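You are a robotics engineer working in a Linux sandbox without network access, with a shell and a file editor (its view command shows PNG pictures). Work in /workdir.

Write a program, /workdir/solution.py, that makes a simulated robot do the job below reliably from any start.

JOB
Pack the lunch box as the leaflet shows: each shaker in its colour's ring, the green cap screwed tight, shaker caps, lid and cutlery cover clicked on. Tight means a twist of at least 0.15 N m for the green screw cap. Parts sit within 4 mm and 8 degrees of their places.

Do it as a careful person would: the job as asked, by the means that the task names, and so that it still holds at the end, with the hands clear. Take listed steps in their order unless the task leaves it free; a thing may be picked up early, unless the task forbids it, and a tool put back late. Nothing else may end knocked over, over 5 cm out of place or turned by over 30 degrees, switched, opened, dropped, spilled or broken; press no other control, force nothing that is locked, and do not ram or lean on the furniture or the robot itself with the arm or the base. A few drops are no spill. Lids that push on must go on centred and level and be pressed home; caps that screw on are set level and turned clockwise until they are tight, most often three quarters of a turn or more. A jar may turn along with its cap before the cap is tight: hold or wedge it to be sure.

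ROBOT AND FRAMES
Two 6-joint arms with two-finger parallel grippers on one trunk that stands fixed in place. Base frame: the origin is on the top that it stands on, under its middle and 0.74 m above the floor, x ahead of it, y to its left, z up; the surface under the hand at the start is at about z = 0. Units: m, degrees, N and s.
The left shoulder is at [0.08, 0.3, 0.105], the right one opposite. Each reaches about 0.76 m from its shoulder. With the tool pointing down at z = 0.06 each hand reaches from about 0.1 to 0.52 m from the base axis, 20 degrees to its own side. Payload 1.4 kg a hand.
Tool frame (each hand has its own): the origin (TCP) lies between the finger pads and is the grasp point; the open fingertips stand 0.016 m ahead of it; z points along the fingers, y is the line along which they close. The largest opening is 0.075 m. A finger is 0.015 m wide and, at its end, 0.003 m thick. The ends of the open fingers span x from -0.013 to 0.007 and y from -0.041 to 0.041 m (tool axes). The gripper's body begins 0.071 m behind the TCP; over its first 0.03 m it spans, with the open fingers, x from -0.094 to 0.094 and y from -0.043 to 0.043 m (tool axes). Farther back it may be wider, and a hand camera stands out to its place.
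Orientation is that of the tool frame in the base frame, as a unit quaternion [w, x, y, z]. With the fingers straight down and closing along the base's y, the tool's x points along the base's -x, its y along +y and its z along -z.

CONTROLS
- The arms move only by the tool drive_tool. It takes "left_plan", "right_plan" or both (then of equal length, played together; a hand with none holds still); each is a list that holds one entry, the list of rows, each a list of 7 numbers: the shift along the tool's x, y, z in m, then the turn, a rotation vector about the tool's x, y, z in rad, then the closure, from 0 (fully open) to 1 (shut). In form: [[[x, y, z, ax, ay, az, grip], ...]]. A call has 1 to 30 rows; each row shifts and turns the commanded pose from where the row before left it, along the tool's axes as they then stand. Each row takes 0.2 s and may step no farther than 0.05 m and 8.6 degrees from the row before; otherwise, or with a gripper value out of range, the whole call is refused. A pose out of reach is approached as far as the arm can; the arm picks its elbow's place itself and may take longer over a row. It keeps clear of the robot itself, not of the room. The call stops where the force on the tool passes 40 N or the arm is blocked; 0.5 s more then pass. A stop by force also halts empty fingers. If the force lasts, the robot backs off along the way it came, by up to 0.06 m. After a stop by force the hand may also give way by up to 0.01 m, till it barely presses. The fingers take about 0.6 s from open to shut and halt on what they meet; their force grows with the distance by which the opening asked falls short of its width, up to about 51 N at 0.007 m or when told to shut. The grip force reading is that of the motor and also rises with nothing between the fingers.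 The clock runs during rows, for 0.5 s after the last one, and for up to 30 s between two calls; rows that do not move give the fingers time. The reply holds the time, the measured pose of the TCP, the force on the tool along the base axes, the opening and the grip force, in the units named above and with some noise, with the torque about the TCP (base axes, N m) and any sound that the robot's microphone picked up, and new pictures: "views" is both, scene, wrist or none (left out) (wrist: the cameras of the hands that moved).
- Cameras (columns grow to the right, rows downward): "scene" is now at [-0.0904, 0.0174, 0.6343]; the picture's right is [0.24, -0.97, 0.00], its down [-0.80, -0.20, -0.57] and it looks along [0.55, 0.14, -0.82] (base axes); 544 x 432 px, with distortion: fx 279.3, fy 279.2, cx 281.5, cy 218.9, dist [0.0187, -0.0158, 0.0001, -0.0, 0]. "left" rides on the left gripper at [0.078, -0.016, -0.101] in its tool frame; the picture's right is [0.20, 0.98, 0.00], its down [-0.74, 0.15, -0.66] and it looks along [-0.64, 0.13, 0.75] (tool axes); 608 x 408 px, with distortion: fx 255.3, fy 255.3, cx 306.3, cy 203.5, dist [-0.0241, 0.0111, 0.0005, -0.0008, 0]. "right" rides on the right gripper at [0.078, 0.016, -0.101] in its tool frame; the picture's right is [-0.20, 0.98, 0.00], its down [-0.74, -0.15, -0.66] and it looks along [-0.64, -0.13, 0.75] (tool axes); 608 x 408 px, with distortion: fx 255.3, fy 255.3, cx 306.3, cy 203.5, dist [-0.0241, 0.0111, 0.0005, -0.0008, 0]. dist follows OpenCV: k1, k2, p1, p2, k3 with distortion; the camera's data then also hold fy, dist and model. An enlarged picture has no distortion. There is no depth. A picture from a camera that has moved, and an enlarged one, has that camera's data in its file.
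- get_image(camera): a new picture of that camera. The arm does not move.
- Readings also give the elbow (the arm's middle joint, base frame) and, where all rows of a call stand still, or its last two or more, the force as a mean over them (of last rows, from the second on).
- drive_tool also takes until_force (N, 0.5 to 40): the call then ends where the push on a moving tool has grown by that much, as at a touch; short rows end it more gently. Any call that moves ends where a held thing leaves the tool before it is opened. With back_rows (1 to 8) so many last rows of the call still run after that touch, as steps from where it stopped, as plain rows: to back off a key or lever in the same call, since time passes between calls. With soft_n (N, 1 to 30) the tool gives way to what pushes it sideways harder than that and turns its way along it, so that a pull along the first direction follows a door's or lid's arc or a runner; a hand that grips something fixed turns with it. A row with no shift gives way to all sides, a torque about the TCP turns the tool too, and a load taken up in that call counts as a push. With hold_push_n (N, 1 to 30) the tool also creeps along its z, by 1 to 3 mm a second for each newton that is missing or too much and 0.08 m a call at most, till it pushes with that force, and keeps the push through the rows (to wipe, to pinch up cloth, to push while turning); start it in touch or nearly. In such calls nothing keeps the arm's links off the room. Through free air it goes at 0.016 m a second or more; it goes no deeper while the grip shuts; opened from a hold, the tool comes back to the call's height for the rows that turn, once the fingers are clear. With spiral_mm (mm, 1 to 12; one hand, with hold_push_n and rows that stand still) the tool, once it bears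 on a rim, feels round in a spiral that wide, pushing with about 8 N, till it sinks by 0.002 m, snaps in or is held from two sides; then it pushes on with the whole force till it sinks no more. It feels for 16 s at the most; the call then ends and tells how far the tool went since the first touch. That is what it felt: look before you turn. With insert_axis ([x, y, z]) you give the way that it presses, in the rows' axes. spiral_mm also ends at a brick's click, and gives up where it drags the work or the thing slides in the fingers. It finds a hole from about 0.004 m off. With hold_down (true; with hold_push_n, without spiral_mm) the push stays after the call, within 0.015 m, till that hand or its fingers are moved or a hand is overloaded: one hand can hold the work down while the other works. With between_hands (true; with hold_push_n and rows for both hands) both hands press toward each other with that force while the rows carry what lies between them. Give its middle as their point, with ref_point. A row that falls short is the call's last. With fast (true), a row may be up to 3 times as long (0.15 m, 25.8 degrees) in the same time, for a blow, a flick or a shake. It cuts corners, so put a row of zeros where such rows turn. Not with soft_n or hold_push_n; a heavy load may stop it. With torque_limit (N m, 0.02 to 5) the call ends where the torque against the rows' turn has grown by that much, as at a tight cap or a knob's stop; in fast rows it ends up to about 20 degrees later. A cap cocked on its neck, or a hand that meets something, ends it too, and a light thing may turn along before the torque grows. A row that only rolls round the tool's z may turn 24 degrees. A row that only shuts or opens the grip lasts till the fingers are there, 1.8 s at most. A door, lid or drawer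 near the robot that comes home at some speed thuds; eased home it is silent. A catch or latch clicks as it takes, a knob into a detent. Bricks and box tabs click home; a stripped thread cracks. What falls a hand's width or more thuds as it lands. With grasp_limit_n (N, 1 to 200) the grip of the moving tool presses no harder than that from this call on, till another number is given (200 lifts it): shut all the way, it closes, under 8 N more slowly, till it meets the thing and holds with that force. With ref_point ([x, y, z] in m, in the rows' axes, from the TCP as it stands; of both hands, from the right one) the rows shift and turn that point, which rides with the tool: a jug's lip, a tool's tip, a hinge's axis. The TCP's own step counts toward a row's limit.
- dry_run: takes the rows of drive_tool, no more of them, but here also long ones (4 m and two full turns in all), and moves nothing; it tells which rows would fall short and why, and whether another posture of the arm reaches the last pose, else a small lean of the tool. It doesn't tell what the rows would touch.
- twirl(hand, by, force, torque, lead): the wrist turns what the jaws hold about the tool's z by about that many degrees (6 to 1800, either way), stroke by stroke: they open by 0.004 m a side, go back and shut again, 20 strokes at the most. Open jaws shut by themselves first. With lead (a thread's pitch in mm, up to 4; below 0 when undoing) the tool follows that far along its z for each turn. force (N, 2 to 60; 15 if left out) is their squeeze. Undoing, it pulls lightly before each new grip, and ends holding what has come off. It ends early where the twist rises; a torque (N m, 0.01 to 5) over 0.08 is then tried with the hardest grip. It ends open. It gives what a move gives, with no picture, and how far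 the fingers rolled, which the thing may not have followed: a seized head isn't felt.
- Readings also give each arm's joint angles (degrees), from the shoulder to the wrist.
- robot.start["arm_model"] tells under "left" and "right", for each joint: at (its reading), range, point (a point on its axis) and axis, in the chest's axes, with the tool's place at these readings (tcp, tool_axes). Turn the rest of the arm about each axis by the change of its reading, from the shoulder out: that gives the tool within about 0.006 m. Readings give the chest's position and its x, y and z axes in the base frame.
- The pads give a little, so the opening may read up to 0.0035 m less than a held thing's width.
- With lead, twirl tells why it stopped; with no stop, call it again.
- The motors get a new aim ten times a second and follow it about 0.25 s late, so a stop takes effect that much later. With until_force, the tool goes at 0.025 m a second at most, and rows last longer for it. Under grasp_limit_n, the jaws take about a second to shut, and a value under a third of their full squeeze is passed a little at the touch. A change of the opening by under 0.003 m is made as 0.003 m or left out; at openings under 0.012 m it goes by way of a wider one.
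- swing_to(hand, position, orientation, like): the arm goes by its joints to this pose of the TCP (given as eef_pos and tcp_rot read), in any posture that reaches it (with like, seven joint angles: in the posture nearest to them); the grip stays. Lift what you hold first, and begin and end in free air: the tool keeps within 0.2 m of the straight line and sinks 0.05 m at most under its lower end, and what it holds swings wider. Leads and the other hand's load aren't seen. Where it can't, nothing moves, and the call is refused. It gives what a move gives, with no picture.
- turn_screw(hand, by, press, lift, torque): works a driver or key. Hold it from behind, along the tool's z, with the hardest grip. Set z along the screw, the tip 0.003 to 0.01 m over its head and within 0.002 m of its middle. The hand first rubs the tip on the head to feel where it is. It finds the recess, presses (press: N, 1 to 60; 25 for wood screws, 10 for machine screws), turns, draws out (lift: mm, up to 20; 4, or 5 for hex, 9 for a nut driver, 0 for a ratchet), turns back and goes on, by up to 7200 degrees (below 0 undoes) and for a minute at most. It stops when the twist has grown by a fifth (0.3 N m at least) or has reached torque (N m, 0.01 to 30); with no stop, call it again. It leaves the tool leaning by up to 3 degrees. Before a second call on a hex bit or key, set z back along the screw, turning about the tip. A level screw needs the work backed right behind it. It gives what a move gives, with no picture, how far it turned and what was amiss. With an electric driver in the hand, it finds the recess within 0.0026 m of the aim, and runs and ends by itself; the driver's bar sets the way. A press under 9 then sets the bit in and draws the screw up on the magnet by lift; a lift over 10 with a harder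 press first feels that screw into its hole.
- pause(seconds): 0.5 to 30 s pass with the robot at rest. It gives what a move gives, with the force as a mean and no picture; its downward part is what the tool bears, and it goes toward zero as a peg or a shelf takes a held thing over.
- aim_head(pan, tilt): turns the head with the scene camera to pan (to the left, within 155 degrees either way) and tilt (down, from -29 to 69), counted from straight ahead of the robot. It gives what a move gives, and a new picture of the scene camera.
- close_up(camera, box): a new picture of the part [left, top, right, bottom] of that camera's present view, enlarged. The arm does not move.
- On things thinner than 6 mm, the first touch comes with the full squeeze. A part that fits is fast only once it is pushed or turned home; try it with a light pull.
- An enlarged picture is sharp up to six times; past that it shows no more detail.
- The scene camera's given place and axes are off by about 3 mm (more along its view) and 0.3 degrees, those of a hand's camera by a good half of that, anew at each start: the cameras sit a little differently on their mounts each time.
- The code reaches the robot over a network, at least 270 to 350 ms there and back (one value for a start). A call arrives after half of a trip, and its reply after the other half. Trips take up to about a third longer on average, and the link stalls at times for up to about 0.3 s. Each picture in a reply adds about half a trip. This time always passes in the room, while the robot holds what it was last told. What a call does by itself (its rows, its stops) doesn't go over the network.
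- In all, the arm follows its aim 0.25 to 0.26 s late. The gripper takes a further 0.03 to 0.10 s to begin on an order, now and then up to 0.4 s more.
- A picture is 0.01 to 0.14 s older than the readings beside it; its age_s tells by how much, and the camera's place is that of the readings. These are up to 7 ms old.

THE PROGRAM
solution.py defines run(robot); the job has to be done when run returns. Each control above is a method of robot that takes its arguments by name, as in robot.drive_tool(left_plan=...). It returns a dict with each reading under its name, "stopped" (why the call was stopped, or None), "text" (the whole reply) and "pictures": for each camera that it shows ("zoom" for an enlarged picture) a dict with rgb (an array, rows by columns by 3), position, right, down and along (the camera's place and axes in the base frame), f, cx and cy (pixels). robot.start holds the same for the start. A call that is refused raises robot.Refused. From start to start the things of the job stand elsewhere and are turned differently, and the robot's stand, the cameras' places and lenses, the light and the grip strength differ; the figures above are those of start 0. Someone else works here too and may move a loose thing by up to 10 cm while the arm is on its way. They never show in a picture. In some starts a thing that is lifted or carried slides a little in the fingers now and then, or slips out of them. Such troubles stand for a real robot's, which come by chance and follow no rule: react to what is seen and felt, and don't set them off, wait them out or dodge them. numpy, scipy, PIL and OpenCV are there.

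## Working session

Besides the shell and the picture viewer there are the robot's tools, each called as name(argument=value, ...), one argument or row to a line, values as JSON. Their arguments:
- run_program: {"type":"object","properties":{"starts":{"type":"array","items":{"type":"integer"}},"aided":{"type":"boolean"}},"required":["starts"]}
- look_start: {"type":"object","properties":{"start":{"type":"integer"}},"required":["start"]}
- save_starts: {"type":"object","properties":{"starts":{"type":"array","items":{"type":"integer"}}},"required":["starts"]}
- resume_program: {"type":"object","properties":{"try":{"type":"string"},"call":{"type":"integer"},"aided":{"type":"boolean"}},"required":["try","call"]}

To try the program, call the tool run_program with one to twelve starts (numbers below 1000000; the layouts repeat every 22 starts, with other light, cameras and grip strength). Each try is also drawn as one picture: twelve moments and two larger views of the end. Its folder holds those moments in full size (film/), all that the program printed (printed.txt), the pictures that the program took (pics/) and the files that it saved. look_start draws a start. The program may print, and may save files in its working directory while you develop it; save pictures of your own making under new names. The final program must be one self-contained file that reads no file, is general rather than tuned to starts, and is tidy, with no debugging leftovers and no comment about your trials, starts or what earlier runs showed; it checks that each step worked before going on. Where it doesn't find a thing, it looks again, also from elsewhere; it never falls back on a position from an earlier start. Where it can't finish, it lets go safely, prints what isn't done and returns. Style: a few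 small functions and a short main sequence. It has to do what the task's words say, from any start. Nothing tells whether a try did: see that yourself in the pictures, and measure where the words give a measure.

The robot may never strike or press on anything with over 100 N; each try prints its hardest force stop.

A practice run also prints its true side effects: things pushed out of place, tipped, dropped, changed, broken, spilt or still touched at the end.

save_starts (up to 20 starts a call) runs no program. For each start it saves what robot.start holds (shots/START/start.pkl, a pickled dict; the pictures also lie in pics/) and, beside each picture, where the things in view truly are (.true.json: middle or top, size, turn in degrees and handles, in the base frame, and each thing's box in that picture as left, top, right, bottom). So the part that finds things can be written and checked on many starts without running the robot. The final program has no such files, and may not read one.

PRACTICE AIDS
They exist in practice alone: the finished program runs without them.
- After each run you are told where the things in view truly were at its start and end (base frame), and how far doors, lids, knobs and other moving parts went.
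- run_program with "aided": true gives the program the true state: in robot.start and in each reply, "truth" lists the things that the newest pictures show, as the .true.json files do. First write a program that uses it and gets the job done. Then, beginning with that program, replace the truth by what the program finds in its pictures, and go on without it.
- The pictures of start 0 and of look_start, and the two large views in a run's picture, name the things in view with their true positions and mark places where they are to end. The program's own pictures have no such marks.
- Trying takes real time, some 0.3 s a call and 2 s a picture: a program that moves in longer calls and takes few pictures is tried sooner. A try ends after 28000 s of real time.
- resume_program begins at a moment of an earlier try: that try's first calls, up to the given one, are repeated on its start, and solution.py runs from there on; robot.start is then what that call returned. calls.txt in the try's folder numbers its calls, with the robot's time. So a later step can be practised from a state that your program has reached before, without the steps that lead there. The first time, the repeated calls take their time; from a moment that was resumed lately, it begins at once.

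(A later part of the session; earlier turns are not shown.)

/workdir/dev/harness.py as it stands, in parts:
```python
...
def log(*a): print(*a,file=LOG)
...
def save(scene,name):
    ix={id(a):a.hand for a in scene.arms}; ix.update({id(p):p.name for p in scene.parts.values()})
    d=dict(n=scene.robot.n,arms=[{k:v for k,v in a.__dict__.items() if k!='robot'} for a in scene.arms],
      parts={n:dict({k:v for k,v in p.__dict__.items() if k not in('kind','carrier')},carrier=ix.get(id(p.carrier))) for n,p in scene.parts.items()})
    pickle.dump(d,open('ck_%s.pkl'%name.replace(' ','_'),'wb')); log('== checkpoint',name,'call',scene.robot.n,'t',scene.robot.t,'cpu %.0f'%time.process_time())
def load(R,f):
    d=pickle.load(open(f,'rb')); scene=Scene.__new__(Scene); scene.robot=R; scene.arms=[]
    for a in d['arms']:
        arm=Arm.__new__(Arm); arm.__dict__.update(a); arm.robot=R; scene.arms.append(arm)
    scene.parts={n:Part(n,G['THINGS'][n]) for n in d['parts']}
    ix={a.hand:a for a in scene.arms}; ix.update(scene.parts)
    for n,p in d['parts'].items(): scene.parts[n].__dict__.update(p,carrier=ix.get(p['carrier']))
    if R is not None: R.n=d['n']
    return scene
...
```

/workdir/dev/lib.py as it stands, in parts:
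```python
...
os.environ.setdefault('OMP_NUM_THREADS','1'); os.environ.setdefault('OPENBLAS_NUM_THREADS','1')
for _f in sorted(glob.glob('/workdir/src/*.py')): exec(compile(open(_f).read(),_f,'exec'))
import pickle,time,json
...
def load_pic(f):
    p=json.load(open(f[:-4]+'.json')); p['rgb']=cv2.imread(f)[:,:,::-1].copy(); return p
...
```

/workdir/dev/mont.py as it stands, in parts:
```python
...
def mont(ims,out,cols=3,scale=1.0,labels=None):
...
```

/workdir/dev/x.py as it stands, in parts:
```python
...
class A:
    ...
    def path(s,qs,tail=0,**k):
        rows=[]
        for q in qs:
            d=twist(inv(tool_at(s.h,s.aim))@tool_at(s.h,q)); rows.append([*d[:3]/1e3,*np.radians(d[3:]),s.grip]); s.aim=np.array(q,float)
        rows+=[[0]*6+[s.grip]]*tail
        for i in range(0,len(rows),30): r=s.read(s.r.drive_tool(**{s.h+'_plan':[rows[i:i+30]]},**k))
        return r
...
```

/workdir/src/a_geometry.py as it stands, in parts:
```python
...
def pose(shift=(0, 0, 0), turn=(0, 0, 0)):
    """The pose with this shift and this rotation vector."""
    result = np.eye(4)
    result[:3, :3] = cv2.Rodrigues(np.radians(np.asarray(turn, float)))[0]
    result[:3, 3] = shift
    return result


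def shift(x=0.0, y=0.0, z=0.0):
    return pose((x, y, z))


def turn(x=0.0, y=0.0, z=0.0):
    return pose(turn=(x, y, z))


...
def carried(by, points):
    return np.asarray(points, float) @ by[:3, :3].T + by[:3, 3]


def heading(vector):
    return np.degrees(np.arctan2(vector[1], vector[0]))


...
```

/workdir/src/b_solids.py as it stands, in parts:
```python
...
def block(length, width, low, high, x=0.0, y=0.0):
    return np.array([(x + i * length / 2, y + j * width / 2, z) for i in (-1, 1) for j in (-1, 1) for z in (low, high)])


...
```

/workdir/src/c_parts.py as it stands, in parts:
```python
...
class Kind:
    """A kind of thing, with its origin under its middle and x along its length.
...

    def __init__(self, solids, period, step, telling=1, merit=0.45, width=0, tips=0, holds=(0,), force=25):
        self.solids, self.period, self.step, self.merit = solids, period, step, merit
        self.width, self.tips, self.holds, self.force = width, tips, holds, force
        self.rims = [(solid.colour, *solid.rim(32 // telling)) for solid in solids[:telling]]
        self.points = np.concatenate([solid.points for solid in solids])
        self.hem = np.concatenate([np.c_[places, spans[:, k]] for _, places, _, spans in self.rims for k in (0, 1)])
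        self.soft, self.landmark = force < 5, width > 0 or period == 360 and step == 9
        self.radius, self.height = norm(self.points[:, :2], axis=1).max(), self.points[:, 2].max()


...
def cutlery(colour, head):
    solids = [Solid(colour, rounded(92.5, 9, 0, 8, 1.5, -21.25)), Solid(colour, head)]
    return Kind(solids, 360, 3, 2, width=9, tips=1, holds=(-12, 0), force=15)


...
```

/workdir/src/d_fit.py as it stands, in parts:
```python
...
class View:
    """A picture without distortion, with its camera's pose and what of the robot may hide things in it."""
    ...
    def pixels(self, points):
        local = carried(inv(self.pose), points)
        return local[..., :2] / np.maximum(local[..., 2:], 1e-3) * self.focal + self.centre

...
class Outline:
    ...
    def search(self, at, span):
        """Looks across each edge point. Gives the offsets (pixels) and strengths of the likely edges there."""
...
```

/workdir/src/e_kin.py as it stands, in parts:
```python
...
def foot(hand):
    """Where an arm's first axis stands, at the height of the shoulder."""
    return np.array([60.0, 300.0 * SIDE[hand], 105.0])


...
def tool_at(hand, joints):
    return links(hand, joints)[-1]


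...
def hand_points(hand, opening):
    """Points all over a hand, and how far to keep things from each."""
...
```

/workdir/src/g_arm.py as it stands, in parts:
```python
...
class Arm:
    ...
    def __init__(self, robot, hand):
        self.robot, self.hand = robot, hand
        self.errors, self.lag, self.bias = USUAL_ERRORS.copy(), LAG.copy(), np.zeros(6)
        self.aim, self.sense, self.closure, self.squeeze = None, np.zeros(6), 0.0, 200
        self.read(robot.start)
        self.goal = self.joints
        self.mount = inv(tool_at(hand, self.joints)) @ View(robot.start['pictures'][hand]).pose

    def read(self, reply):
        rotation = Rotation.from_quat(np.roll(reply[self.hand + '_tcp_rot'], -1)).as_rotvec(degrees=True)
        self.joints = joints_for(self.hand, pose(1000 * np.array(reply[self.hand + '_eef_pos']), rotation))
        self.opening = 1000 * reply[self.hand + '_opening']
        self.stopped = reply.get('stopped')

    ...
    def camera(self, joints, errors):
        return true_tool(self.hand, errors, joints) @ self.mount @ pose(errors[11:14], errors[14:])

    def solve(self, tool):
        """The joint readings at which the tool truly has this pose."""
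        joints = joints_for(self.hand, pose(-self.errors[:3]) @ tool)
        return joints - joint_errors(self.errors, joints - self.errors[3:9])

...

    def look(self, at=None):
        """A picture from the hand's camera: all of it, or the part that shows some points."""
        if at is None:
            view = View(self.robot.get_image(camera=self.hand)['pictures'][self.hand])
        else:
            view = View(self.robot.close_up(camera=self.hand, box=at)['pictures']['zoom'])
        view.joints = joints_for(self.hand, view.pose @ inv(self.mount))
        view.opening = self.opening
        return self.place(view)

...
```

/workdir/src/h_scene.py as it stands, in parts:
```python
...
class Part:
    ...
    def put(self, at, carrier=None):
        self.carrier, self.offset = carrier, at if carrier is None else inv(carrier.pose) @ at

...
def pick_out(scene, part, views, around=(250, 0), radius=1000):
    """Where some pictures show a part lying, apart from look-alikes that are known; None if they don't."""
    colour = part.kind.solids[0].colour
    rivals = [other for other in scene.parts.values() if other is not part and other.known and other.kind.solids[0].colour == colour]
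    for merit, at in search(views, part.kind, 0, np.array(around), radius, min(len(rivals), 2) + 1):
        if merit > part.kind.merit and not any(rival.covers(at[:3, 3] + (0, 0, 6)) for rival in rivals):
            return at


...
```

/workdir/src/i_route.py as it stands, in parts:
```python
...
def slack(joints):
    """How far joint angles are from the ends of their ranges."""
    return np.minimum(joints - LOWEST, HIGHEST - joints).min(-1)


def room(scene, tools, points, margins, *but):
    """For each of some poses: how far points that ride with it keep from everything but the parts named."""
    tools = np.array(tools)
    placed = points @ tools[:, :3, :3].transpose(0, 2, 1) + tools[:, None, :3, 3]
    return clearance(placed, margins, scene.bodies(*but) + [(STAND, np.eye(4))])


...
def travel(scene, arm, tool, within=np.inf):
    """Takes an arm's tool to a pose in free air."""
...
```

run_program(
  starts=[0,1,2,4,16],
  aided=true,
)

```text
start 0: the program ran to its end; ended at 203 s after 71 calls; force stops 0; side effects: none; picture: runs/012_start0/film.png
truly, at the start (base frame, m): lunch box middle [0.305, 0.249, 0.021], turned -97.0 degrees; long divider middle [0.486, 0.246, 0.024], turned -85.0 degrees; short divider middle [0.442, 0.242, 0.024], turned -85.0 degrees; ice pack middle [0.428, -0.124, 0.018], turned -92.0 degrees; frittata square middle [0.173, 0.139, 0.015], turned 85.0 degrees; frittata square middle [0.542, -0.154, 0.015], turned -13.0 degrees; orange tomato middle [0.558, -0.073, 0.012], turned -99.0 degrees; orange tomato middle [0.595, -0.019, 0.012], turned -143.0 degrees; orange tomato middle [0.414, 0.068, 0.018], turned 116.0 degrees; dressing pot middle [0.128, -0.135, 0.022], turned -170.0 degrees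; salt shaker middle [0.121, 0.18, 0.022], turned -119.0 degrees; pepper shaker middle [0.278, 0.008, 0.022], turned 177.0 degrees; travel fork middle [0.421, 0.471, 0.016], turned -118.0 degrees; travel spoon middle [0.468, 0.446, 0.016], turned -118.0 degrees; green screw cap middle [0.248, -0.052, 0.008], turned 171.0 degrees; white shaker cap middle [0.099, 0.098, 0.006], turned -153.0 degrees
truly, at the end (base frame, m): lunch box middle [0.305, 0.249, 0.021], turned -97.0 degrees; long divider middle [0.486, 0.246, 0.024], turned -85.0 degrees; short divider middle [0.442, 0.242, 0.024], turned -85.0 degrees; ice pack middle [0.428, -0.124, 0.018], turned -92.0 degrees; frittata square middle [0.173, 0.139, 0.015], turned 85.0 degrees; frittata square middle [0.542, -0.154, 0.015], turned -13.0 degrees; orange tomato middle [0.558, -0.073, 0.012], turned -99.0 degrees; orange tomato middle [0.595, -0.019, 0.012], turned -143.0 degrees; orange tomato middle [0.414, 0.068, 0.018], turned 116.0 degrees; dressing pot middle [0.128, -0.135, 0.022], turned -170.0 degrees; salt shaker middle [0.121, 0.18, 0.022], turned -119.0 degrees; pepper shaker middle [0.278, 0.008, 0.022], turned 177.0 degrees; travel fork middle [0.421, 0.471, 0.016], turned -118.0 degrees; travel spoon middle [0.468, 0.446, 0.016], turned -118.0 degrees; green screw cap middle [0.248, -0.052, 0.008], turned 171.0 degrees; white shaker cap middle [0.099, 0.098, 0.006], turned -153.0 degrees
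calls 71 t 202.1 cpu 30

start 1: the program ran to its end; ended at 212 s after 72 calls; force stops 0; side effects: none; picture: runs/012_start1/film.png
truly, at the start (base frame, m): lunch box middle [0.306, 0.266, 0.021], turned -87.0 degrees; long divider middle [0.487, 0.261, 0.024], turned -100.0 degrees; short divider middle [0.443, 0.268, 0.024], turned -100.0 degrees; ice pack middle [0.302, -0.003, 0.018], turned -110.0 degrees; frittata square middle [0.251, 0.101, 0.015], turned 41.0 degrees; frittata square middle [0.355, -0.144, 0.015], turned -114.0 degrees; orange tomato middle [0.418, 0.142, 0.012], turned -32.0 degrees; orange tomato middle [0.484, 0.101, 0.018], turned -19.0 degrees; orange tomato middle [0.375, -0.027, 0.018], turned -167.0 degrees; dressing pot middle [0.086, 0.125, 0.022], turned 34.0 degrees; salt shaker middle [0.285, -0.127, 0.022], turned 106.0 degrees; pepper shaker middle [0.183, 0.112, 0.022], turned -82.0 degrees; travel fork middle [0.411, 0.468, 0.016], turned -91.0 degrees; travel spoon middle [0.464, 0.467, 0.016], turned -91.0 degrees; green screw cap middle [0.135, -0.139, 0.008], turned 99.0 degrees; white shaker cap middle [0.539, -0.104, 0.006], turned -162.0 degrees
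truly, at the end (base frame, m): lunch box middle [0.306, 0.266, 0.021], turned -87.0 degrees; long divider middle [0.487, 0.261, 0.024], turned -100.0 degrees; short divider middle [0.443, 0.268, 0.024], turned -100.0 degrees; ice pack middle [0.302, -0.003, 0.018], turned -110.0 degrees; frittata square middle [0.251, 0.101, 0.015], turned 41.0 degrees; frittata square middle [0.355, -0.144, 0.015], turned -114.0 degrees; orange tomato middle [0.418, 0.142, 0.012], turned -32.0 degrees; orange tomato middle [0.484, 0.101, 0.018], turned -19.0 degrees; orange tomato middle [0.375, -0.027, 0.018], turned -167.0 degrees; dressing pot middle [0.086, 0.125, 0.022], turned 34.0 degrees; salt shaker middle [0.285, -0.127, 0.022], turned 106.0 degrees; pepper shaker middle [0.183, 0.112, 0.022], turned -82.0 degrees; travel fork middle [0.411, 0.468, 0.016], turned -91.0 degrees; travel spoon middle [0.464, 0.467, 0.016], turned -91.0 degrees; green screw cap middle [0.135, -0.139, 0.008], turned 99.0 degrees; white shaker cap middle [0.539, -0.104, 0.006], turned -162.0 degrees
calls 72 t 211.4 cpu 34

start 2: the program ran to its end; ended at 198 s after 70 calls; force stops 0; side effects: none; picture: runs/012_start2/film.png
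truly, at the start (base frame, m): lunch box middle [0.235, 0.328, 0.021], turned 179.0 degrees; long divider middle [0.453, 0.25, 0.024], turned -94.0 degrees; short divider middle [0.409, 0.253, 0.024], turned -94.0 degrees; ice pack middle [0.256, 0.108, 0.018], turned -172.0 degrees; frittata square middle [0.41, 0.077, 0.021], turned 55.0 degrees; frittata square middle [0.448, -0.128, 0.015], turned -24.0 degrees; orange tomato middle [0.301, -0.075, 0.012], turned 170.0 degrees; orange tomato middle [0.41, -0.034, 0.018], turned 26.0 degrees; orange tomato middle [0.228, -0.035, 0.012], turned -118.0 degrees; dressing pot middle [0.104, -0.038, 0.022], turned -5.0 degrees; salt shaker middle [0.18, 0.171, 0.022], turned 127.0 degrees; pepper shaker middle [0.335, 0.188, 0.022], turned -166.0 degrees; travel fork middle [0.374, 0.486, 0.016], turned -54.0 degrees; travel spoon middle [0.416, 0.517, 0.016], turned -54.0 degrees; green screw cap middle [0.304, 0.027, 0.008], turned -95.0 degrees; white shaker cap middle [0.09, 0.139, 0.006], turned 111.0 degrees
truly, at the end (base frame, m): lunch box middle [0.235, 0.328, 0.021], turned 179.0 degrees; long divider middle [0.453, 0.25, 0.024], turned -94.0 degrees; short divider middle [0.409, 0.253, 0.024], turned -94.0 degrees; ice pack middle [0.199, 0.075, 0.018], turned -172.0 degrees; frittata square middle [0.41, 0.077, 0.021], turned 55.0 degrees; frittata square middle [0.448, -0.128, 0.015], turned -24.0 degrees; orange tomato middle [0.301, -0.075, 0.012], turned 170.0 degrees; orange tomato middle [0.41, -0.034, 0.018], turned 26.0 degrees; orange tomato middle [0.228, -0.035, 0.012], turned -118.0 degrees; dressing pot middle [0.104, -0.038, 0.022], turned -5.0 degrees; salt shaker middle [0.18, 0.171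, 0.022], turned 127.0 degrees; pepper shaker middle [0.335, 0.188, 0.022], turned -166.0 degrees; travel fork middle [0.374, 0.486, 0.016], turned -54.0 degrees; travel spoon middle [0.416, 0.517, 0.016], turned -54.0 degrees; green screw cap middle [0.304, 0.027, 0.008], turned -95.0 degrees; white shaker cap middle [0.09, 0.139, 0.006], turned 111.0 degrees
calls 70 t 197.7 cpu 34

start 4: the program ran to its end; ended at 191 s after 68 calls; force stops 0; side effects: none; picture: runs/012_start4/film.png
truly, at the start (base frame, m): lunch box middle [0.323, -0.131, 0.021], turned -89.0 degrees; long divider middle [0.481, -0.174, 0.024], turned -83.0 degrees; short divider middle [0.437, -0.179, 0.024], turned -83.0 degrees; ice pack middle [0.291, -0.365, 0.018], turned -176.0 degrees; frittata square middle [0.414, -0.292, 0.019], turned 11.0 degrees; frittata square middle [0.343, -0.516, 0.015], turned -14.0 degrees; orange tomato middle [0.406, -0.363, 0.018], turned 130.0 degrees; orange tomato middle [0.309, -0.305, 0.012], turned -150.0 degrees; orange tomato middle [0.55, -0.412, 0.012], turned 149.0 degrees; dressing pot middle [0.104, -0.026, 0.022], turned 83.0 degrees; salt shaker middle [0.082, -0.518, 0.022], turned -61.0 degrees; pepper shaker middle [0.246, -0.465, 0.022], turned 57.0 degrees; travel fork middle [0.421, 0.079, 0.016], turned -92.0 degrees; travel spoon middle [0.474, 0.077, 0.016], turned -92.0 degrees; green screw cap middle [0.146, -0.41, 0.008], turned -77.0 degrees; white shaker cap middle [0.528, -0.525, 0.006], turned -170.0 degrees
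truly, at the end (base frame, m): lunch box middle [0.323, -0.131, 0.021], turned -89.0 degrees; long divider middle [0.481, -0.174, 0.024], turned -83.0 degrees; short divider middle [0.437, -0.179, 0.024], turned -83.0 degrees; ice pack middle [0.291, -0.365, 0.018], turned -176.0 degrees; frittata square middle [0.414, -0.292, 0.019], turned 11.0 degrees; frittata square middle [0.343, -0.516, 0.015], turned -14.0 degrees; orange tomato middle [0.406, -0.363, 0.018], turned 130.0 degrees; orange tomato middle [0.309, -0.305, 0.012], turned -150.0 degrees; orange tomato middle [0.55, -0.412, 0.012], turned 149.0 degrees; dressing pot middle [0.104, -0.026, 0.022], turned 83.0 degrees; salt shaker middle [0.082, -0.518, 0.022], turned -61.0 degrees; pepper shaker middle [0.246, -0.465, 0.022], turned 57.0 degrees; travel fork middle [0.421, 0.079, 0.016], turned -92.0 degrees; travel spoon middle [0.474, 0.077, 0.016], turned -92.0 degrees; green screw cap middle [0.146, -0.41, 0.008], turned -77.0 degrees; white shaker cap middle [0.528, -0.525, 0.006], turned -170.0 degrees
calls 68 t 190.2 cpu 37

start 16: the program ran to its end; ended at 189 s after 70 calls; force stops 0; side effects: none; picture: runs/012_start16/film.png
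truly, at the start (base frame, m): lunch box middle [0.201, 0.517, 0.021], turned -90.0 degrees; long divider middle [0.369, 0.505, 0.024], turned -90.0 degrees; short divider middle [0.325, 0.505, 0.024], turned -90.0 degrees; ice pack middle [0.205, 0.255, 0.018], turned 4.0 degrees; frittata square middle [0.423, 0.111, 0.015], turned 38.0 degrees; frittata square middle [0.204, 0.17, 0.015], turned 155.0 degrees; orange tomato middle [0.309, 0.356, 0.012], turned 144.0 degrees; orange tomato middle [0.472, 0.286, 0.012], turned 107.0 degrees; orange tomato middle [0.288, 0.209, 0.018], turned 68.0 degrees; salt shaker middle [-0.044, 0.152, 0.022], turned -130.0 degrees; pepper shaker middle [0.013, 0.45, 0.022], turned 163.0 degrees; travel fork middle [0.268, 0.735, 0.016], turned -105.0 degrees; travel spoon middle [0.319, 0.722, 0.016], turned -105.0 degrees; green screw cap middle [-0.039, 0.259, 0.008], turned -74.0 degrees; white shaker cap middle [-0.045, 0.422, 0.006], turned 89.0 degrees; black shaker cap middle [0.115, 0.161, 0.006], turned -20.0 degrees
truly, at the end (base frame, m): lunch box middle [0.201, 0.517, 0.021], turned -90.0 degrees; long divider middle [0.369, 0.505, 0.024], turned -90.0 degrees; short divider middle [0.325, 0.505, 0.024], turned -90.0 degrees; ice pack middle [0.205, 0.255, 0.018], turned 4.0 degrees; frittata square middle [0.494, 0.134, 0.015], turned 36.0 degrees; frittata square middle [0.204, 0.17, 0.015], turned 155.0 degrees; orange tomato middle [0.309, 0.356, 0.012], turned 144.0 degrees; orange tomato middle [0.472, 0.286, 0.012], turned 107.0 degrees; orange tomato middle [0.288, 0.209, 0.018], turned 68.0 degrees; dressing pot middle [0.172, 0.349, 0.022], turned -154.0 degrees; salt shaker middle [-0.044, 0.152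, 0.022], turned -130.0 degrees; travel fork middle [0.268, 0.735, 0.016], turned -105.0 degrees; travel spoon middle [0.319, 0.722, 0.016], turned -105.0 degrees; green screw cap middle [-0.039, 0.259, 0.008], turned -74.0 degrees; white shaker cap middle [-0.045, 0.422, 0.006], turned 89.0 degrees; black shaker cap middle [0.115, 0.161, 0.006], turned -20.0 degrees
calls 70 t 188.2 cpu 35
```

```bash
cd /workdir; for s in 0 1 2 4 16; do echo "--- $s"; grep -v ' None$' runs/012_start$s/log.txt | awk '/checkpoint survey/{p=1} p' | cut -c1-170; done | head -150; grep -h False runs/012_start*/log.txt
```

```text
--- 0
== checkpoint survey call 24 t 37.7 cpu 14
left 44 0.48 [-11.37   1.69  -3.6   -0.23   0.52  -1.42  -2.78  -1.04  -1.11   0.04   0.25  -1.05   0.77  -0.55  -0.04  -0.1   -0.  ]
left 44 0.46 [-11.04   1.29  -4.66  -0.23   0.35  -1.52  -2.6   -1.02  -1.1    0.05   0.25  -1.18   0.74  -0.53  -0.04  -0.07   0.02]
right 64 0.54 [ 2.2  -0.29  0.97 -0.79 -1.46  0.8  -1.49 -0.64  5.25  0.14  0.16  2.61  1.89 -4.78 -0.21  0.04 -0.04]
right 64 0.38 [ 1.6  -0.21 -2.3  -0.78 -1.16  0.43 -1.01 -0.53  5.13  0.1   0.17  1.94  2.51 -5.3  -0.14  0.13  0.03]
box 1.5 [ 4.3 -1.3  0.  -0.4]
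lid 7.0 [-0.3 -0.3 -0.  -0.2]
cover 1.5 [ 1.  -4.  -0.   0.5]
ice pack 1.5 [ 1.2 -1.1 -0.1  2. ]
frittata 1 1.5 [ 4.  -0.7  1.3  0.2]
frittata 2 7.0 False
tomato 1 1.5 [ 1.  -1.4 -2.3  0. ]
tomato 2 1.5 [-0.4 -3.  -1.   0. ]
tomato 3 1.5 [ 3.1 -1.2 -0.7  0. ]
pot 1.5 [ 2.8 -1.   0.2  0. ]
salt shaker 1.5 [2.9 1.8 0.  0. ]
pepper shaker 1.5 [ 3.3 -0.8 -0.1  0. ]
green cap 1.5 [ 2.9 -0.8  0.2  0. ]
white cap 1.5 [ 3.  1. -0.  0.]
black cap 1.5 [ 1.4 -0.1 -0.1  0. ]
spoon 7.0 [ 13.1   8.7 -12.    1.5]
fork 1.5 [  6.4  -0.6 -12.    0.5]
== checkpoint calibrated call 71 t 202.1 cpu 30
--- 1
== checkpoint survey call 24 t 36.6 cpu 16
left 62 0.36 [11.46  0.55 -1.53 -0.15 -0.01 -0.24  1.48  0.6  -4.18  0.04  0.53 -0.55  2.01 -2.88  0.13  0.    0.07]
left 61 0.37 [11.19  0.69 -0.45 -0.16  0.05 -0.15  1.35  0.6  -4.23  0.04  0.56 -0.48  1.55 -2.86  0.06 -0.01  0.05]
right 67 0.5 [13.72  5.38 -2.39  0.33 -0.63 -0.32  1.69  2.01 -0.02  0.09  0.2   0.94  0.35  0.12 -0.21 -0.02 -0.08]
right 67 0.49 [13.63  5.59 -2.62  0.3  -0.42 -0.32  1.73  2.01 -0.06  0.08  0.17  0.99  0.2  -0.16 -0.29 -0.03 -0.1 ]
box 1.5 [ 4.9  2.4 -0.1  0.4]
ice pack 1.5 [ 5.8  2.4 -0.2 -0.4]
frittata 1 1.5 [ 6.1  2.1 -1.2  0.7]
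frittata 2 1.5 [ 5.2  3.   0.4 -0.1]
tomato 1 1.5 [ 5.5  2.7 -0.4  0. ]
tomato 2 1.5 [5.9 3.2 2.5 0. ]
tomato 3 1.5 [ 5.7  2.6 -1.8  0. ]
pot 1.5 [1.3 3.9 0.  0. ]
salt shaker 1.5 [ 6.8  1.8 -0.1  0. ]
pepper shaker 1.5 [4.8 2.4 1.5 0. ]
green cap 1.5 [5.7 1.4 0.2 0. ]
white cap 1.5 [ 4.4  4.3 -0.1  0. ]
black cap 1.5 [ 5.4  1.9 -0.   0. ]
spoon 7.0 [ 11.9  11.8 -12.    0.1]
fork 7.0 [ 10.7  11.5 -12.   -1. ]
== checkpoint calibrated call 72 t 211.4 cpu 34
--- 2
== checkpoint survey call 24 t 36.1 cpu 16
left 63 0.36 [-1.23 -0.54  1.31 -0.1  -0.14  0.03 -1.76  1.55  0.54  0.07  0.57  0.34 -0.57 -3.28 -0.11 -0.15 -0.16]
left 64 0.33 [-1.17 -0.69  1.   -0.1  -0.28  0.03 -1.75  1.58  0.51  0.07  0.57  0.4  -0.58 -3.25 -0.11 -0.16 -0.17]
right 54 0.28 [ 7.85  0.45 -6.97  0.04 -0.38 -0.44  0.04 -0.5   1.37  0.06  0.2  -0.31 -0.31 -0.14 -0.15 -0.04 -0.01]
right 54 0.26 [ 7.74  0.53 -6.87  0.01 -0.36 -0.46  0.05 -0.5   1.38  0.06  0.19 -0.32 -0.31 -0.15 -0.15 -0.04 -0.  ]
box 1.5 [ 3.6  3.  -0.1  0.3]
lid 1.5 [ 2.6  2.4 -0.  -0. ]
ice pack 1.5 [62.3 36.1 -0.   0.1]
frittata 1 1.5 [ 5.9  4.  -4.4  0.4]
frittata 2 1.5 [ 4.7  3.1 -2.6  0.6]
tomato 1 1.5 [ 6.2  1.8 -0.1  0. ]
tomato 2 1.5 [ 4.9  3.6 -4.   0. ]
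tomato 3 1.5 [ 5.7  2.8 -2.   0. ]
pot 1.5 [7.1 2.2 0.1 0. ]
salt shaker 1.5 [5.3 2.2 0.2 0. ]
pepper shaker 1.5 [ 5.1  2.3 -0.1  0. ]
green cap 1.5 [ 5.3  3.  -0.4  0. ]
white cap 1.5 [4.9 1.9 0.  0. ]
black cap 1.5 [5.4 2.2 0.1 0. ]
spoon 1.5 [ 15.2   8.3 -12.    1.9]
fork 1.5 [ 12.8   5.8 -12.    1.1]
== checkpoint calibrated call 70 t 197.7 cpu 34
--- 4
== checkpoint survey call 24 t 35.9 cpu 15
left 76 0.49 [  5.1   -1.1  -10.81  -0.21  -0.04  -0.08   1.13   0.51   1.16   0.03   0.47  -0.38   0.63  -1.54  -0.23   0.15   0.16]
left 74 0.46 [  6.56  -1.3  -12.5   -0.13  -0.19  -0.29   1.39   0.54   1.24   0.03   0.46  -0.71   0.63  -1.44  -0.2    0.17   0.22]
right 59 0.38 [13.78  2.81 -8.5  -0.6  -1.94  0.08  2.73 -0.69 -4.35  0.09  0.6   0.77 -0.25  1.   -0.22  0.13  0.03]
right 59 0.29 [13.41  2.48 -8.28 -0.56 -1.71  0.01  2.78 -0.7  -4.34  0.08  0.63  0.75 -0.53  1.16 -0.24  0.13  0.03]
box 1.5 [ 0.2 -0.3 -2.7 -0.1]
lid 1.5 [  0.2   2.5 -10.5   0.4]
cover 1.5 [ 0.7  1.3 -0.  -0.3]
ice pack 1.5 [-0.1 -1.  -0.1 -1.3]
frittata 1 1.5 [-0.  -1.  -0.6  0.7]
frittata 2 1.5 [-0.8 -0.6  1.2  1.7]
tomato 1 7.0 [ 1.  -0.5 -0.   0. ]
tomato 2 1.5 [ 0.6 -1.2 -1.2  0. ]
tomato 3 1.5 [ 0.5 -0.8 -1.2  0. ]
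pot 1.5 [-0.2 -1.1 -0.   0. ]
salt shaker 7.0 [-1.3 -0.4 -0.   0. ]
pepper shaker 1.5 [ 0.9 -1.2  0.   0. ]
green cap 1.5 [ 1.2  1.2 -0.   0. ]
white cap 1.5 [-1.6 -0.2 -0.1  0. ]
black cap 1.5 [ 3.8 -1.4 -0.   0. ]
spoon 1.5 [  8.9   0.3 -11.9   0.4]
fork 1.5 [  4.3   0.9 -11.9  -1.3]
== checkpoint calibrated call 68 t 190.2 cpu 37
--- 16
== checkpoint survey call 24 t 35.5 cpu 17
left 51 0.41 [ 8.58  2.2   0.62  0.41  0.71 -0.14 -0.15  0.99  1.21  0.01  0.59  1.12  0.4   0.27 -0.01 -0.05 -0.14]
left 51 0.36 [ 8.86  2.34  0.35  0.39  0.63 -0.04 -0.17  1.    1.22  0.02  0.58  1.06  0.47  0.4  -0.04 -0.04 -0.13]
right 53 0.39 [ 9.33  2.02  0.69 -0.51  0.92  0.33  0.59  0.75  1.    0.02  0.01 -0.18  2.    0.97 -0.17 -0.02  0.01]
right 52 0.35 [ 9.05  2.75  0.   -0.56  0.8   0.32  0.65  0.74  1.    0.03 -0.   -0.18  2.    0.94 -0.2  -0.02  0.01]
leaflet 7.0 [-81.8   8.    0.   90.2]
box 1.5 [ 9.5  0.7 -0.1 -0.8]
lid 1.5 [10.8  4.4  0.  -0.7]
cover 1.5 [13.7  2.  -0.  -0.4]
ice pack 1.5 [ 8.2  1.3 -0.  -0.1]
frittata 1 1.5 [ 7.5  2.  -1.  -0.6]
frittata 2 1.5 [-64.4 -22.1  -3.2   1.8]
tomato 1 1.5 [ 8.7  0.2 -4.4  0. ]
tomato 2 1.5 [ 9.3  1.8 -1.1  0. ]
tomato 3 1.5 [ 7.9  1.9 -2.2  0. ]
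pot 1.5 [8.7 3.8 0.1 0. ]
salt shaker 7.0 [ 5.8  0.6 -0.   0. ]
pepper shaker 7.0 False
green cap 1.5 [3.3 9.  0.  0. ]
white cap 7.0 [436.4  -2.2  -0.    0. ]
black cap 1.5 [ 6.7  2.5 -0.   0. ]
spoon 1.5 [ 15.    6.3 -12.    0.5]
fork 1.5 [ 10.9   7.3 -12.   -0.2]
== checkpoint calibrated call 70 t 188.2 cpu 35
frittata 2 False
frittata 2 7.0 False
pepper shaker False
pepper shaker 7.0 False
```

```bash
cd /workdir; ls runs/012_start0/pics | grep -v json | tr '\n' ' '; python3 - <<'E'
import sys; sys.path.insert(0,'/workdir/dev')
from lib import *
F=sorted(glob.glob('runs/012_start0/pics/*left.png'))[1:]+sorted(glob.glob('runs/012_start0/pics/*right.png'))[1:]
mont(F[::2][:9],'tmp/a.png',3,0.85)
E
```

```text
000_left.png 000_right.png 000_scene.png 009_scene.png 010_zoom.png 011_zoom.png 012_scene.png 013_zoom.png 014_zoom.png 015_scene.png 016_zoom.png 017_zoom.png 018_scene.png 019_zoom.png 020_zoom.png 021_scene.png 022_zoom.png 023_zoom.png 024_scene.png 025_zoom.png 026_zoom.png 032_left.png 036_left.png 039_left.png 042_left.png 044_left.png 047_left.png 050_left.png 053_left.png 055_left.png 058_left.png 065_right.png 067_right.png 071_right.png 074_right.png 076_right.png 079_right.png 081_right.png 084_right.png 086_right.png 088_right.png 
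```

View /workdir/tmp/a.png

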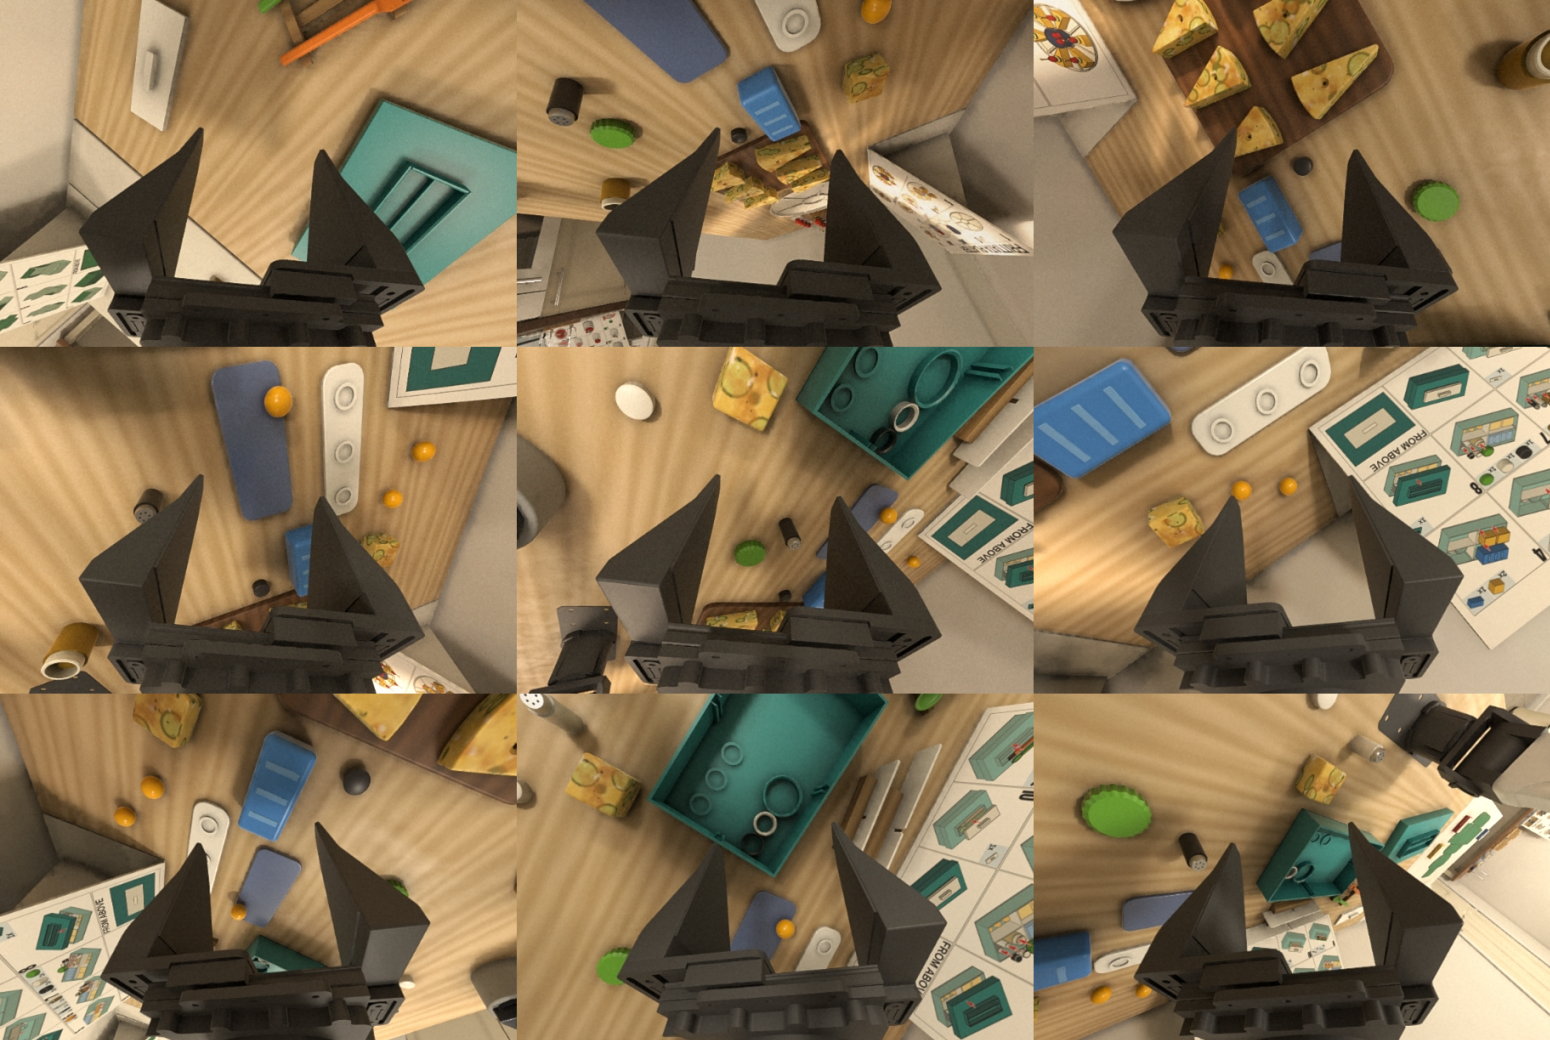

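```bash
cd /workdir; cat tmp/c_parts_param.py | head -80; ls runs/005_start0/pics | grep -v json | tr '\n' ' '; python3 - <<'E'
import sys; sys.path.insert(0,'/workdir/dev')
from lib import *
F=sorted(glob.glob('runs/007_start0/pics/*left.png'))
print(len(F))
mont(F[1::6][:6],'tmp/a.png',3,0.85)
E
```

```text
# ---------------------------------------------------------------- parts
TINT = {'wood': (0, 0, 0), 'teal': (-0.5, -0.95, 0.35), 'white': (0.2, -0.15, 0.28), 'black': (-1.3, -0.1, 0.25),
        'robot': (-1.2, -0.1, 0.3), 'green': (-0.4, -0.65, -0.45), 'orange': (-0.2, 0.5, -0.6), 'blue': (-0.3, -0.8, 0.75),
        'yellow': (-0.1, 0.05, -0.45), 'amber': (-0.7, 0.15, -0.5), 'steel': (-0.3, -0.13, 0.27), 'brown': (-0.5, 0.12, -0.2)}
def ring(colour, outer, inner, top, x, y):
    return Solid(colour, drum(outer, 3, top, x, y), drum(inner, 3, top, x, y))
def box_solids(w=3,f=3,px=29,py=35.75,pr=23.5,pi=20.5,ph=13,sx=67,bx=95,sr=13.5,si=10.5,sh=16,t0=22.75,td=33,ty=-35.75,tr=12,ti=9,th=6):
    return ([Solid('teal', block(226,146,0,42), block(226-2*w,146-2*w,f,42)),
            Solid('teal', drum(pr,f,ph,px,py), drum(pi,f,ph,px,py)),
            Solid('white', drum(sr,f,sh,sx,py), drum(si,f,sh,sx,py)),
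            Solid('black', drum(sr,f,sh,bx,py), drum(si,f,sh,bx,py))]+
            [Solid('teal', drum(tr,f,th,t0+k*td,ty), drum(ti,f,th,t0+k*td,ty)) for k in range(3)])
def lid_solids(L=233,W=153,h=25,l=150,w=56,t=2,H=39,rib=2,rh=34):
    return [Solid('teal', block(L,W,0,h)), Solid('teal', block(l,w,h,H), block(l-2*t,w-2*t,h,H)), Solid('teal', block(l-2*t,rib,h,rh))]
def cover_solids(L=157,W=63,h=9,l=50,w=12,H=21,r=1.5):
    return [Solid('white', block(L,W,0,h)), Solid('white', block(l,w,h,H))]
def pot_solids(r=20,h=34,n=17.5,i=14.5,H=44):
    return [Solid('amber', drum(r,0,h)), Solid('white', drum(n,h,H), drum(i,h,H))]
def shaker_solids(c,r=10,h=36,n=8,H=43):
    return [Solid(c, drum(r,0,h)), Solid('steel', drum(n,h,H))]
def screwcap_solids(r=21.2,h=11.5,t=18,H=15):
    return [Solid('green', lathe([(r,0),(r,h),(t,H)]))]
def cap_solids(c,r=12,H=12): return [Solid(c, drum(r,0,H))]
def spoon_solids(w=9,e=25,a=2,b=5): return [Solid('green', rounded(67.5+e,w,0,8,1.5,(e-67.5)/2)), Solid('green', drum(10,a,b)*(2.15,1,1)+(46,0,0))]
def fork_solids(w=9,e=25,a=0.1,b=3): return [Solid('orange', rounded(67.5+e,w,0,8,1.5,(e-67.5)/2)), Solid('orange', np.r_[block(30,20,a,b,52.5),block(1,w,a,b,25.5)])]
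def divider_solids(L,up):
    return [Solid('white', block(L,3,0,36), block(4,3,18*up,18+18*up))]
MODELS={'lunch box':box_solids(),'lunch box lid':lid_solids(),'cutlery cover':cover_solids(),'dressing pot':pot_solids(),'salt shaker':shaker_solids('white'),'pepper shaker':shaker_solids('black'),
'green screw cap':screwcap_solids(),'white shaker cap':cap_solids('white'),'black shaker cap':cap_solids('black'),'travel spoon':spoon_solids(),'travel fork':fork_solids(),
'long divider':divider_solids(219,1),'short divider':divider_solids(139,0),'ice pack':[Solid('blue',rounded(92,46,0,36,4))],'frittata square':[Solid('yellow',rounded(43,43,0,30,2.5))],'orange tomato':[Solid('orange',globe(12)+(0,0,12))]}
000_left.png 000_right.png 000_scene.png 002_scene.png 003_zoom.png 004_zoom.png 005_zoom.png 006_zoom.png 007_zoom.png 008_zoom.png 009_zoom.png 010_zoom.png 011_zoom.png 013_zoom.png 014_zoom.png 018_left.png 019_zoom.png 024_left.png 025_zoom.png 030_left.png 031_zoom.png 036_left.png 037_zoom.png 041_left.png 043_zoom.png 047_left.png 049_zoom.png 054_left.png 055_zoom.png 059_left.png 061_zoom.png 065_left.png 066_zoom.png 37
```

View /workdir/tmp/a.png

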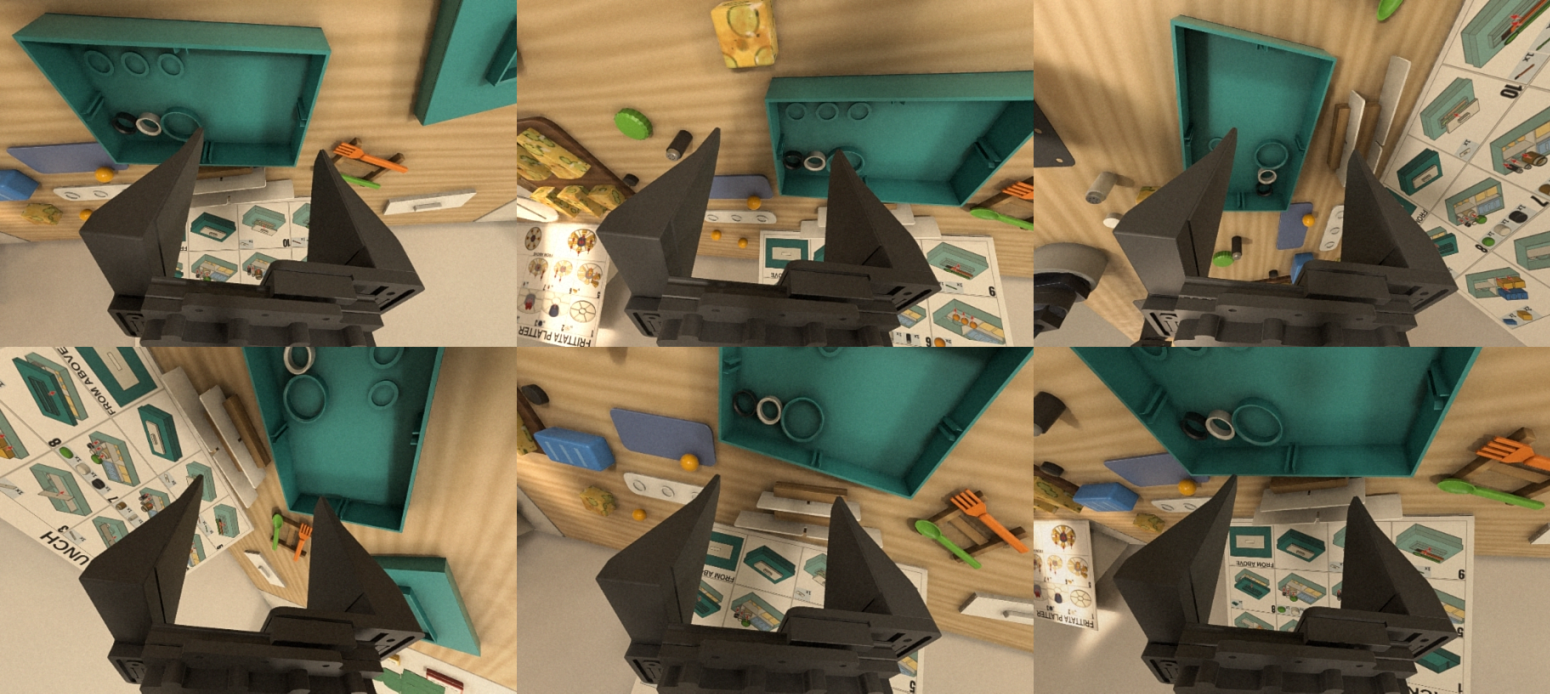

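```bash
cd /workdir
cat > tmp/m1.py <<'E'
import sys,os; sys.path.insert(0,'/workdir/dev'); os.chdir('/workdir/tmp')
from harness import *
os.chdir('/workdir')
ims=[]
for st in (0,1,2,4,16):
    sc=load(None,'runs/012_start%d/ck_calibrated.pkl'%st)
    for arm in sc.arms:
        F=sorted(glob.glob('runs/012_start%d/pics/*%s.png'%(st,arm.hand)))[1:]
        V=[View(load_pic(f)) for f in F]
        cam=arm.mount@pose(arm.errors[11:14],arm.errors[14:])
        v=V[0]; v.rgb=np.uint8(np.percentile([x.rgb for x in V],75,axis=0)); v.pose=cam
        # silhouettes: tip positions
        out=[]
        g=v.rgb.mean(2); 
        for side in (-1,1):
            p=v.pixels(np.array([7,side*37.5,16.])); 
            crop=cv2.getRectSubPix(v.rgb,(40,40),tuple(map(float,p))); crop=cv2.resize(crop,None,fx=4,fy=4,interpolation=cv2.INTER_CUBIC)
            cv2.drawMarker(crop,(80,80),(255,0,255),0,8); out.append(crop)
        ims.append(np.hstack(out)); print(st,arm.hand,arm.mount[:3,3].round(1),(cam-arm.mount)[:3,3].round(1))
mont(ims,'tmp/a.png',4,1)
E
python3 tmp/m1.py
```

```text
0 left [  78.   -16.  -102.1] [-0.4 -1.1 -0.9]
0 right [  78.1   15.4 -101.1] [ 1.2  2.2 -5.6]
1 left [  77.9  -16.7 -102. ] [ 0.6 -0.6 -3.2]
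1 right [  77.    15.5 -101.1] [-0.2  1.  -0.3]
2 left [  77.6  -15.7 -102.1] [ 2.6 -0.1 -2.1]
2 right [  78.4   16.4 -100.9] [ 0.4 -0.2  0.1]
4 left [  77.6  -15.5 -101.9] [ 0.3 -0.8 -1.5]
4 right [  78.    15.9 -100.9] [-0.5  0.7  1.2]
16 left [  77.3  -16.2 -101.6] [-0.4  1.2 -0. ]
16 right [  77.5   16.6 -101.2] [-2.  -0.6 -0.6]
```

View /workdir/tmp/a.png

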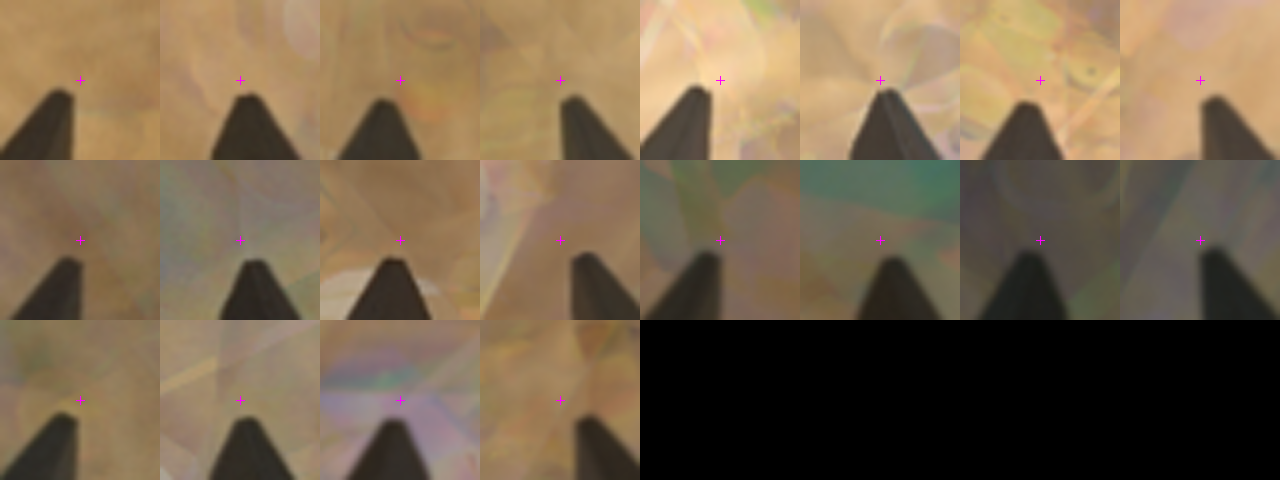

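```bash
cd /workdir; python3 - <<'E'
def sub(f,a,b):
    s=open(f).read(); assert a in s,(f,a); open(f,'w').write(s.replace(a,b))
d='/workdir/src/'
sub(d+'g_arm.py','''        self.mount = inv(tool_at(hand, self.joints)) @ View(robot.start['pictures'][hand]).pose
''','''        self.frame = View(robot.start['pictures'][hand])
        self.mount = inv(tool_at(hand, self.joints)) @ self.frame.pose
''')
sub(d+'g_arm.py','''    def look(self, at=None):
        """A picture from the hand's camera: all of it, or the part that shows some points."""
        if at is None:
            view = View(self.robot.get_image(camera=self.hand)['pictures'][self.hand])
        else:
            view = View(self.robot.close_up(camera=self.hand, box=at)['pictures']['zoom'])
''','''    def look(self, points=None):
        """A picture from the hand's camera: all of it, or enlarged to show some points."""
        if points is None:
            view = View(self.robot.get_image(camera=self.hand)['pictures'][self.hand])
        else:
            self.frame.pose, size = self.camera(self.joints, self.errors), self.frame.size
            pixels = np.clip(self.frame.pixels(points), 0, size)
            half = size * np.clip((np.ptp(pixels, axis=0) + 24) / size, 1 / 6, 1).max() / 2
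            middle = np.clip((pixels.min(0) + pixels.max(0)) / 2, half, size - half)
            box = [int(edge) for edge in np.r_[middle - half, middle + half]]
            view = View(self.robot.close_up(camera=self.hand, box=box)['pictures']['zoom'])
''')
sub(d+'c_parts.py',"telling=1, merit=0.45, width=0,","telling=1, merit=0.45, foot=0, width=0,")
sub(d+'c_parts.py',"self.step, self.merit = solids, period, step, merit","self.step, self.merit, self.foot = solids, period, step, merit, foot")
sub(d+'c_parts.py',"Kind(solids, 360, 3, 2, width=9,","Kind(solids, 360, 3, 2, foot=12, width=9,")
sub(d+'h_scene.py',"search(views, part.kind, 0, np","search(views, part.kind, part.kind.foot, np")
sub('/workdir/dev/harness.py',"arm.robot=R; scene.arms.append(arm)","arm.robot=R; scene.arms.append(arm)\n        if 'frame' not in a: arm.frame=View(load_pic(os.path.dirname(f)+'/pics/000_%s.png'%arm.hand))\n        else: arm.frame=a['frame']")
sub('/workdir/dev/harness.py',"if k!='robot'}","if k not in('robot','frame')}")
sub('/workdir/dev/harness.py',"d=dict(n=scene.robot.n,","d=dict(n=scene.robot.n,origin=getattr(scene,'origin',os.getcwd()),")
sub('/workdir/dev/harness.py',"os.path.dirname(f)+'/pics","scene.origin+'/pics")
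sub('/workdir/dev/harness.py',"scene.robot=R; scene.arms=[]","scene.robot=R; scene.arms=[]; scene.origin=d.get('origin',os.path.dirname(f))")
E
cat > solution.py <<'E'
import sys; sys.path.insert(0,'/workdir/dev')
from harness import *
@main
def run(R):
    sc=load(R,'/workdir/runs/012_start1/ck_calibrated.pkl'); L,Rt=sc.arms; out=[]
    for n in ('spoon','fork'):
        p=sc[n].pose; sc[n].put(shift(-7,-9,12)@p)
    B=sc['box'].pose
    T=[('rib+x',B,block(14,24,0,44,106,0),L,75),('rib+y',B,block(24,14,0,44,0,66),L,75),('rings',B,block(110,50,0,16,56,35),L,75),('seats',B,block(100,30,0,8,56,-35),L,75)]
    T+=[(n,sc[n].pose,sc[n].kind.points,a,z) for n,a,z in (('lid',L,80),('cover',L,60),('spoon',L,65),('fork',L,65),('pepper shaker',L,80),('pot',L,80),('salt shaker',Rt,80),('green cap',Rt,55),('black cap',Rt,55))]
    T+=[('notchL',sc['rack'].pose,block(20,5,20,44,0,22),L,75),('notchS',sc['rack'].pose,block(20,5,4,30,0,-22),L,75)]
    for name,at,pts,arm,z in T:
        P=carried(at,pts); c=(P.min(0)+P.max(0))/2; hd=heading(c-foot(arm.hand)); k=0
        for roll in (-95,0,95):
            for tilt,back in ((0,0),(0,30),(20,0),(35,0),(35,40)):
                tool=pose((c[0],c[1],z),(0,0,hd))@shift(x=-back)@turn(y=-tilt)@turn(z=roll)@shift(x=-30)@DOWN
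                if slack(arm.solve(tool))>2 and room(sc,[tool],*hand_points(arm.hand,75))[0]>10: break
            else: continue
            try: travel(sc,arm,tool)
            except Trouble as e: log(name,e); continue
            v=arm.look(P); v.tint=None; out.append((name,at,v)); log(name,roll,tilt,v.focal,v.size)
    for n,a,v in out: v.screens=[]
    pickle.dump([(n,a,v.__dict__) for n,a,v in out],open('views.pkl','wb'))
E
```

```text
(no output)
```

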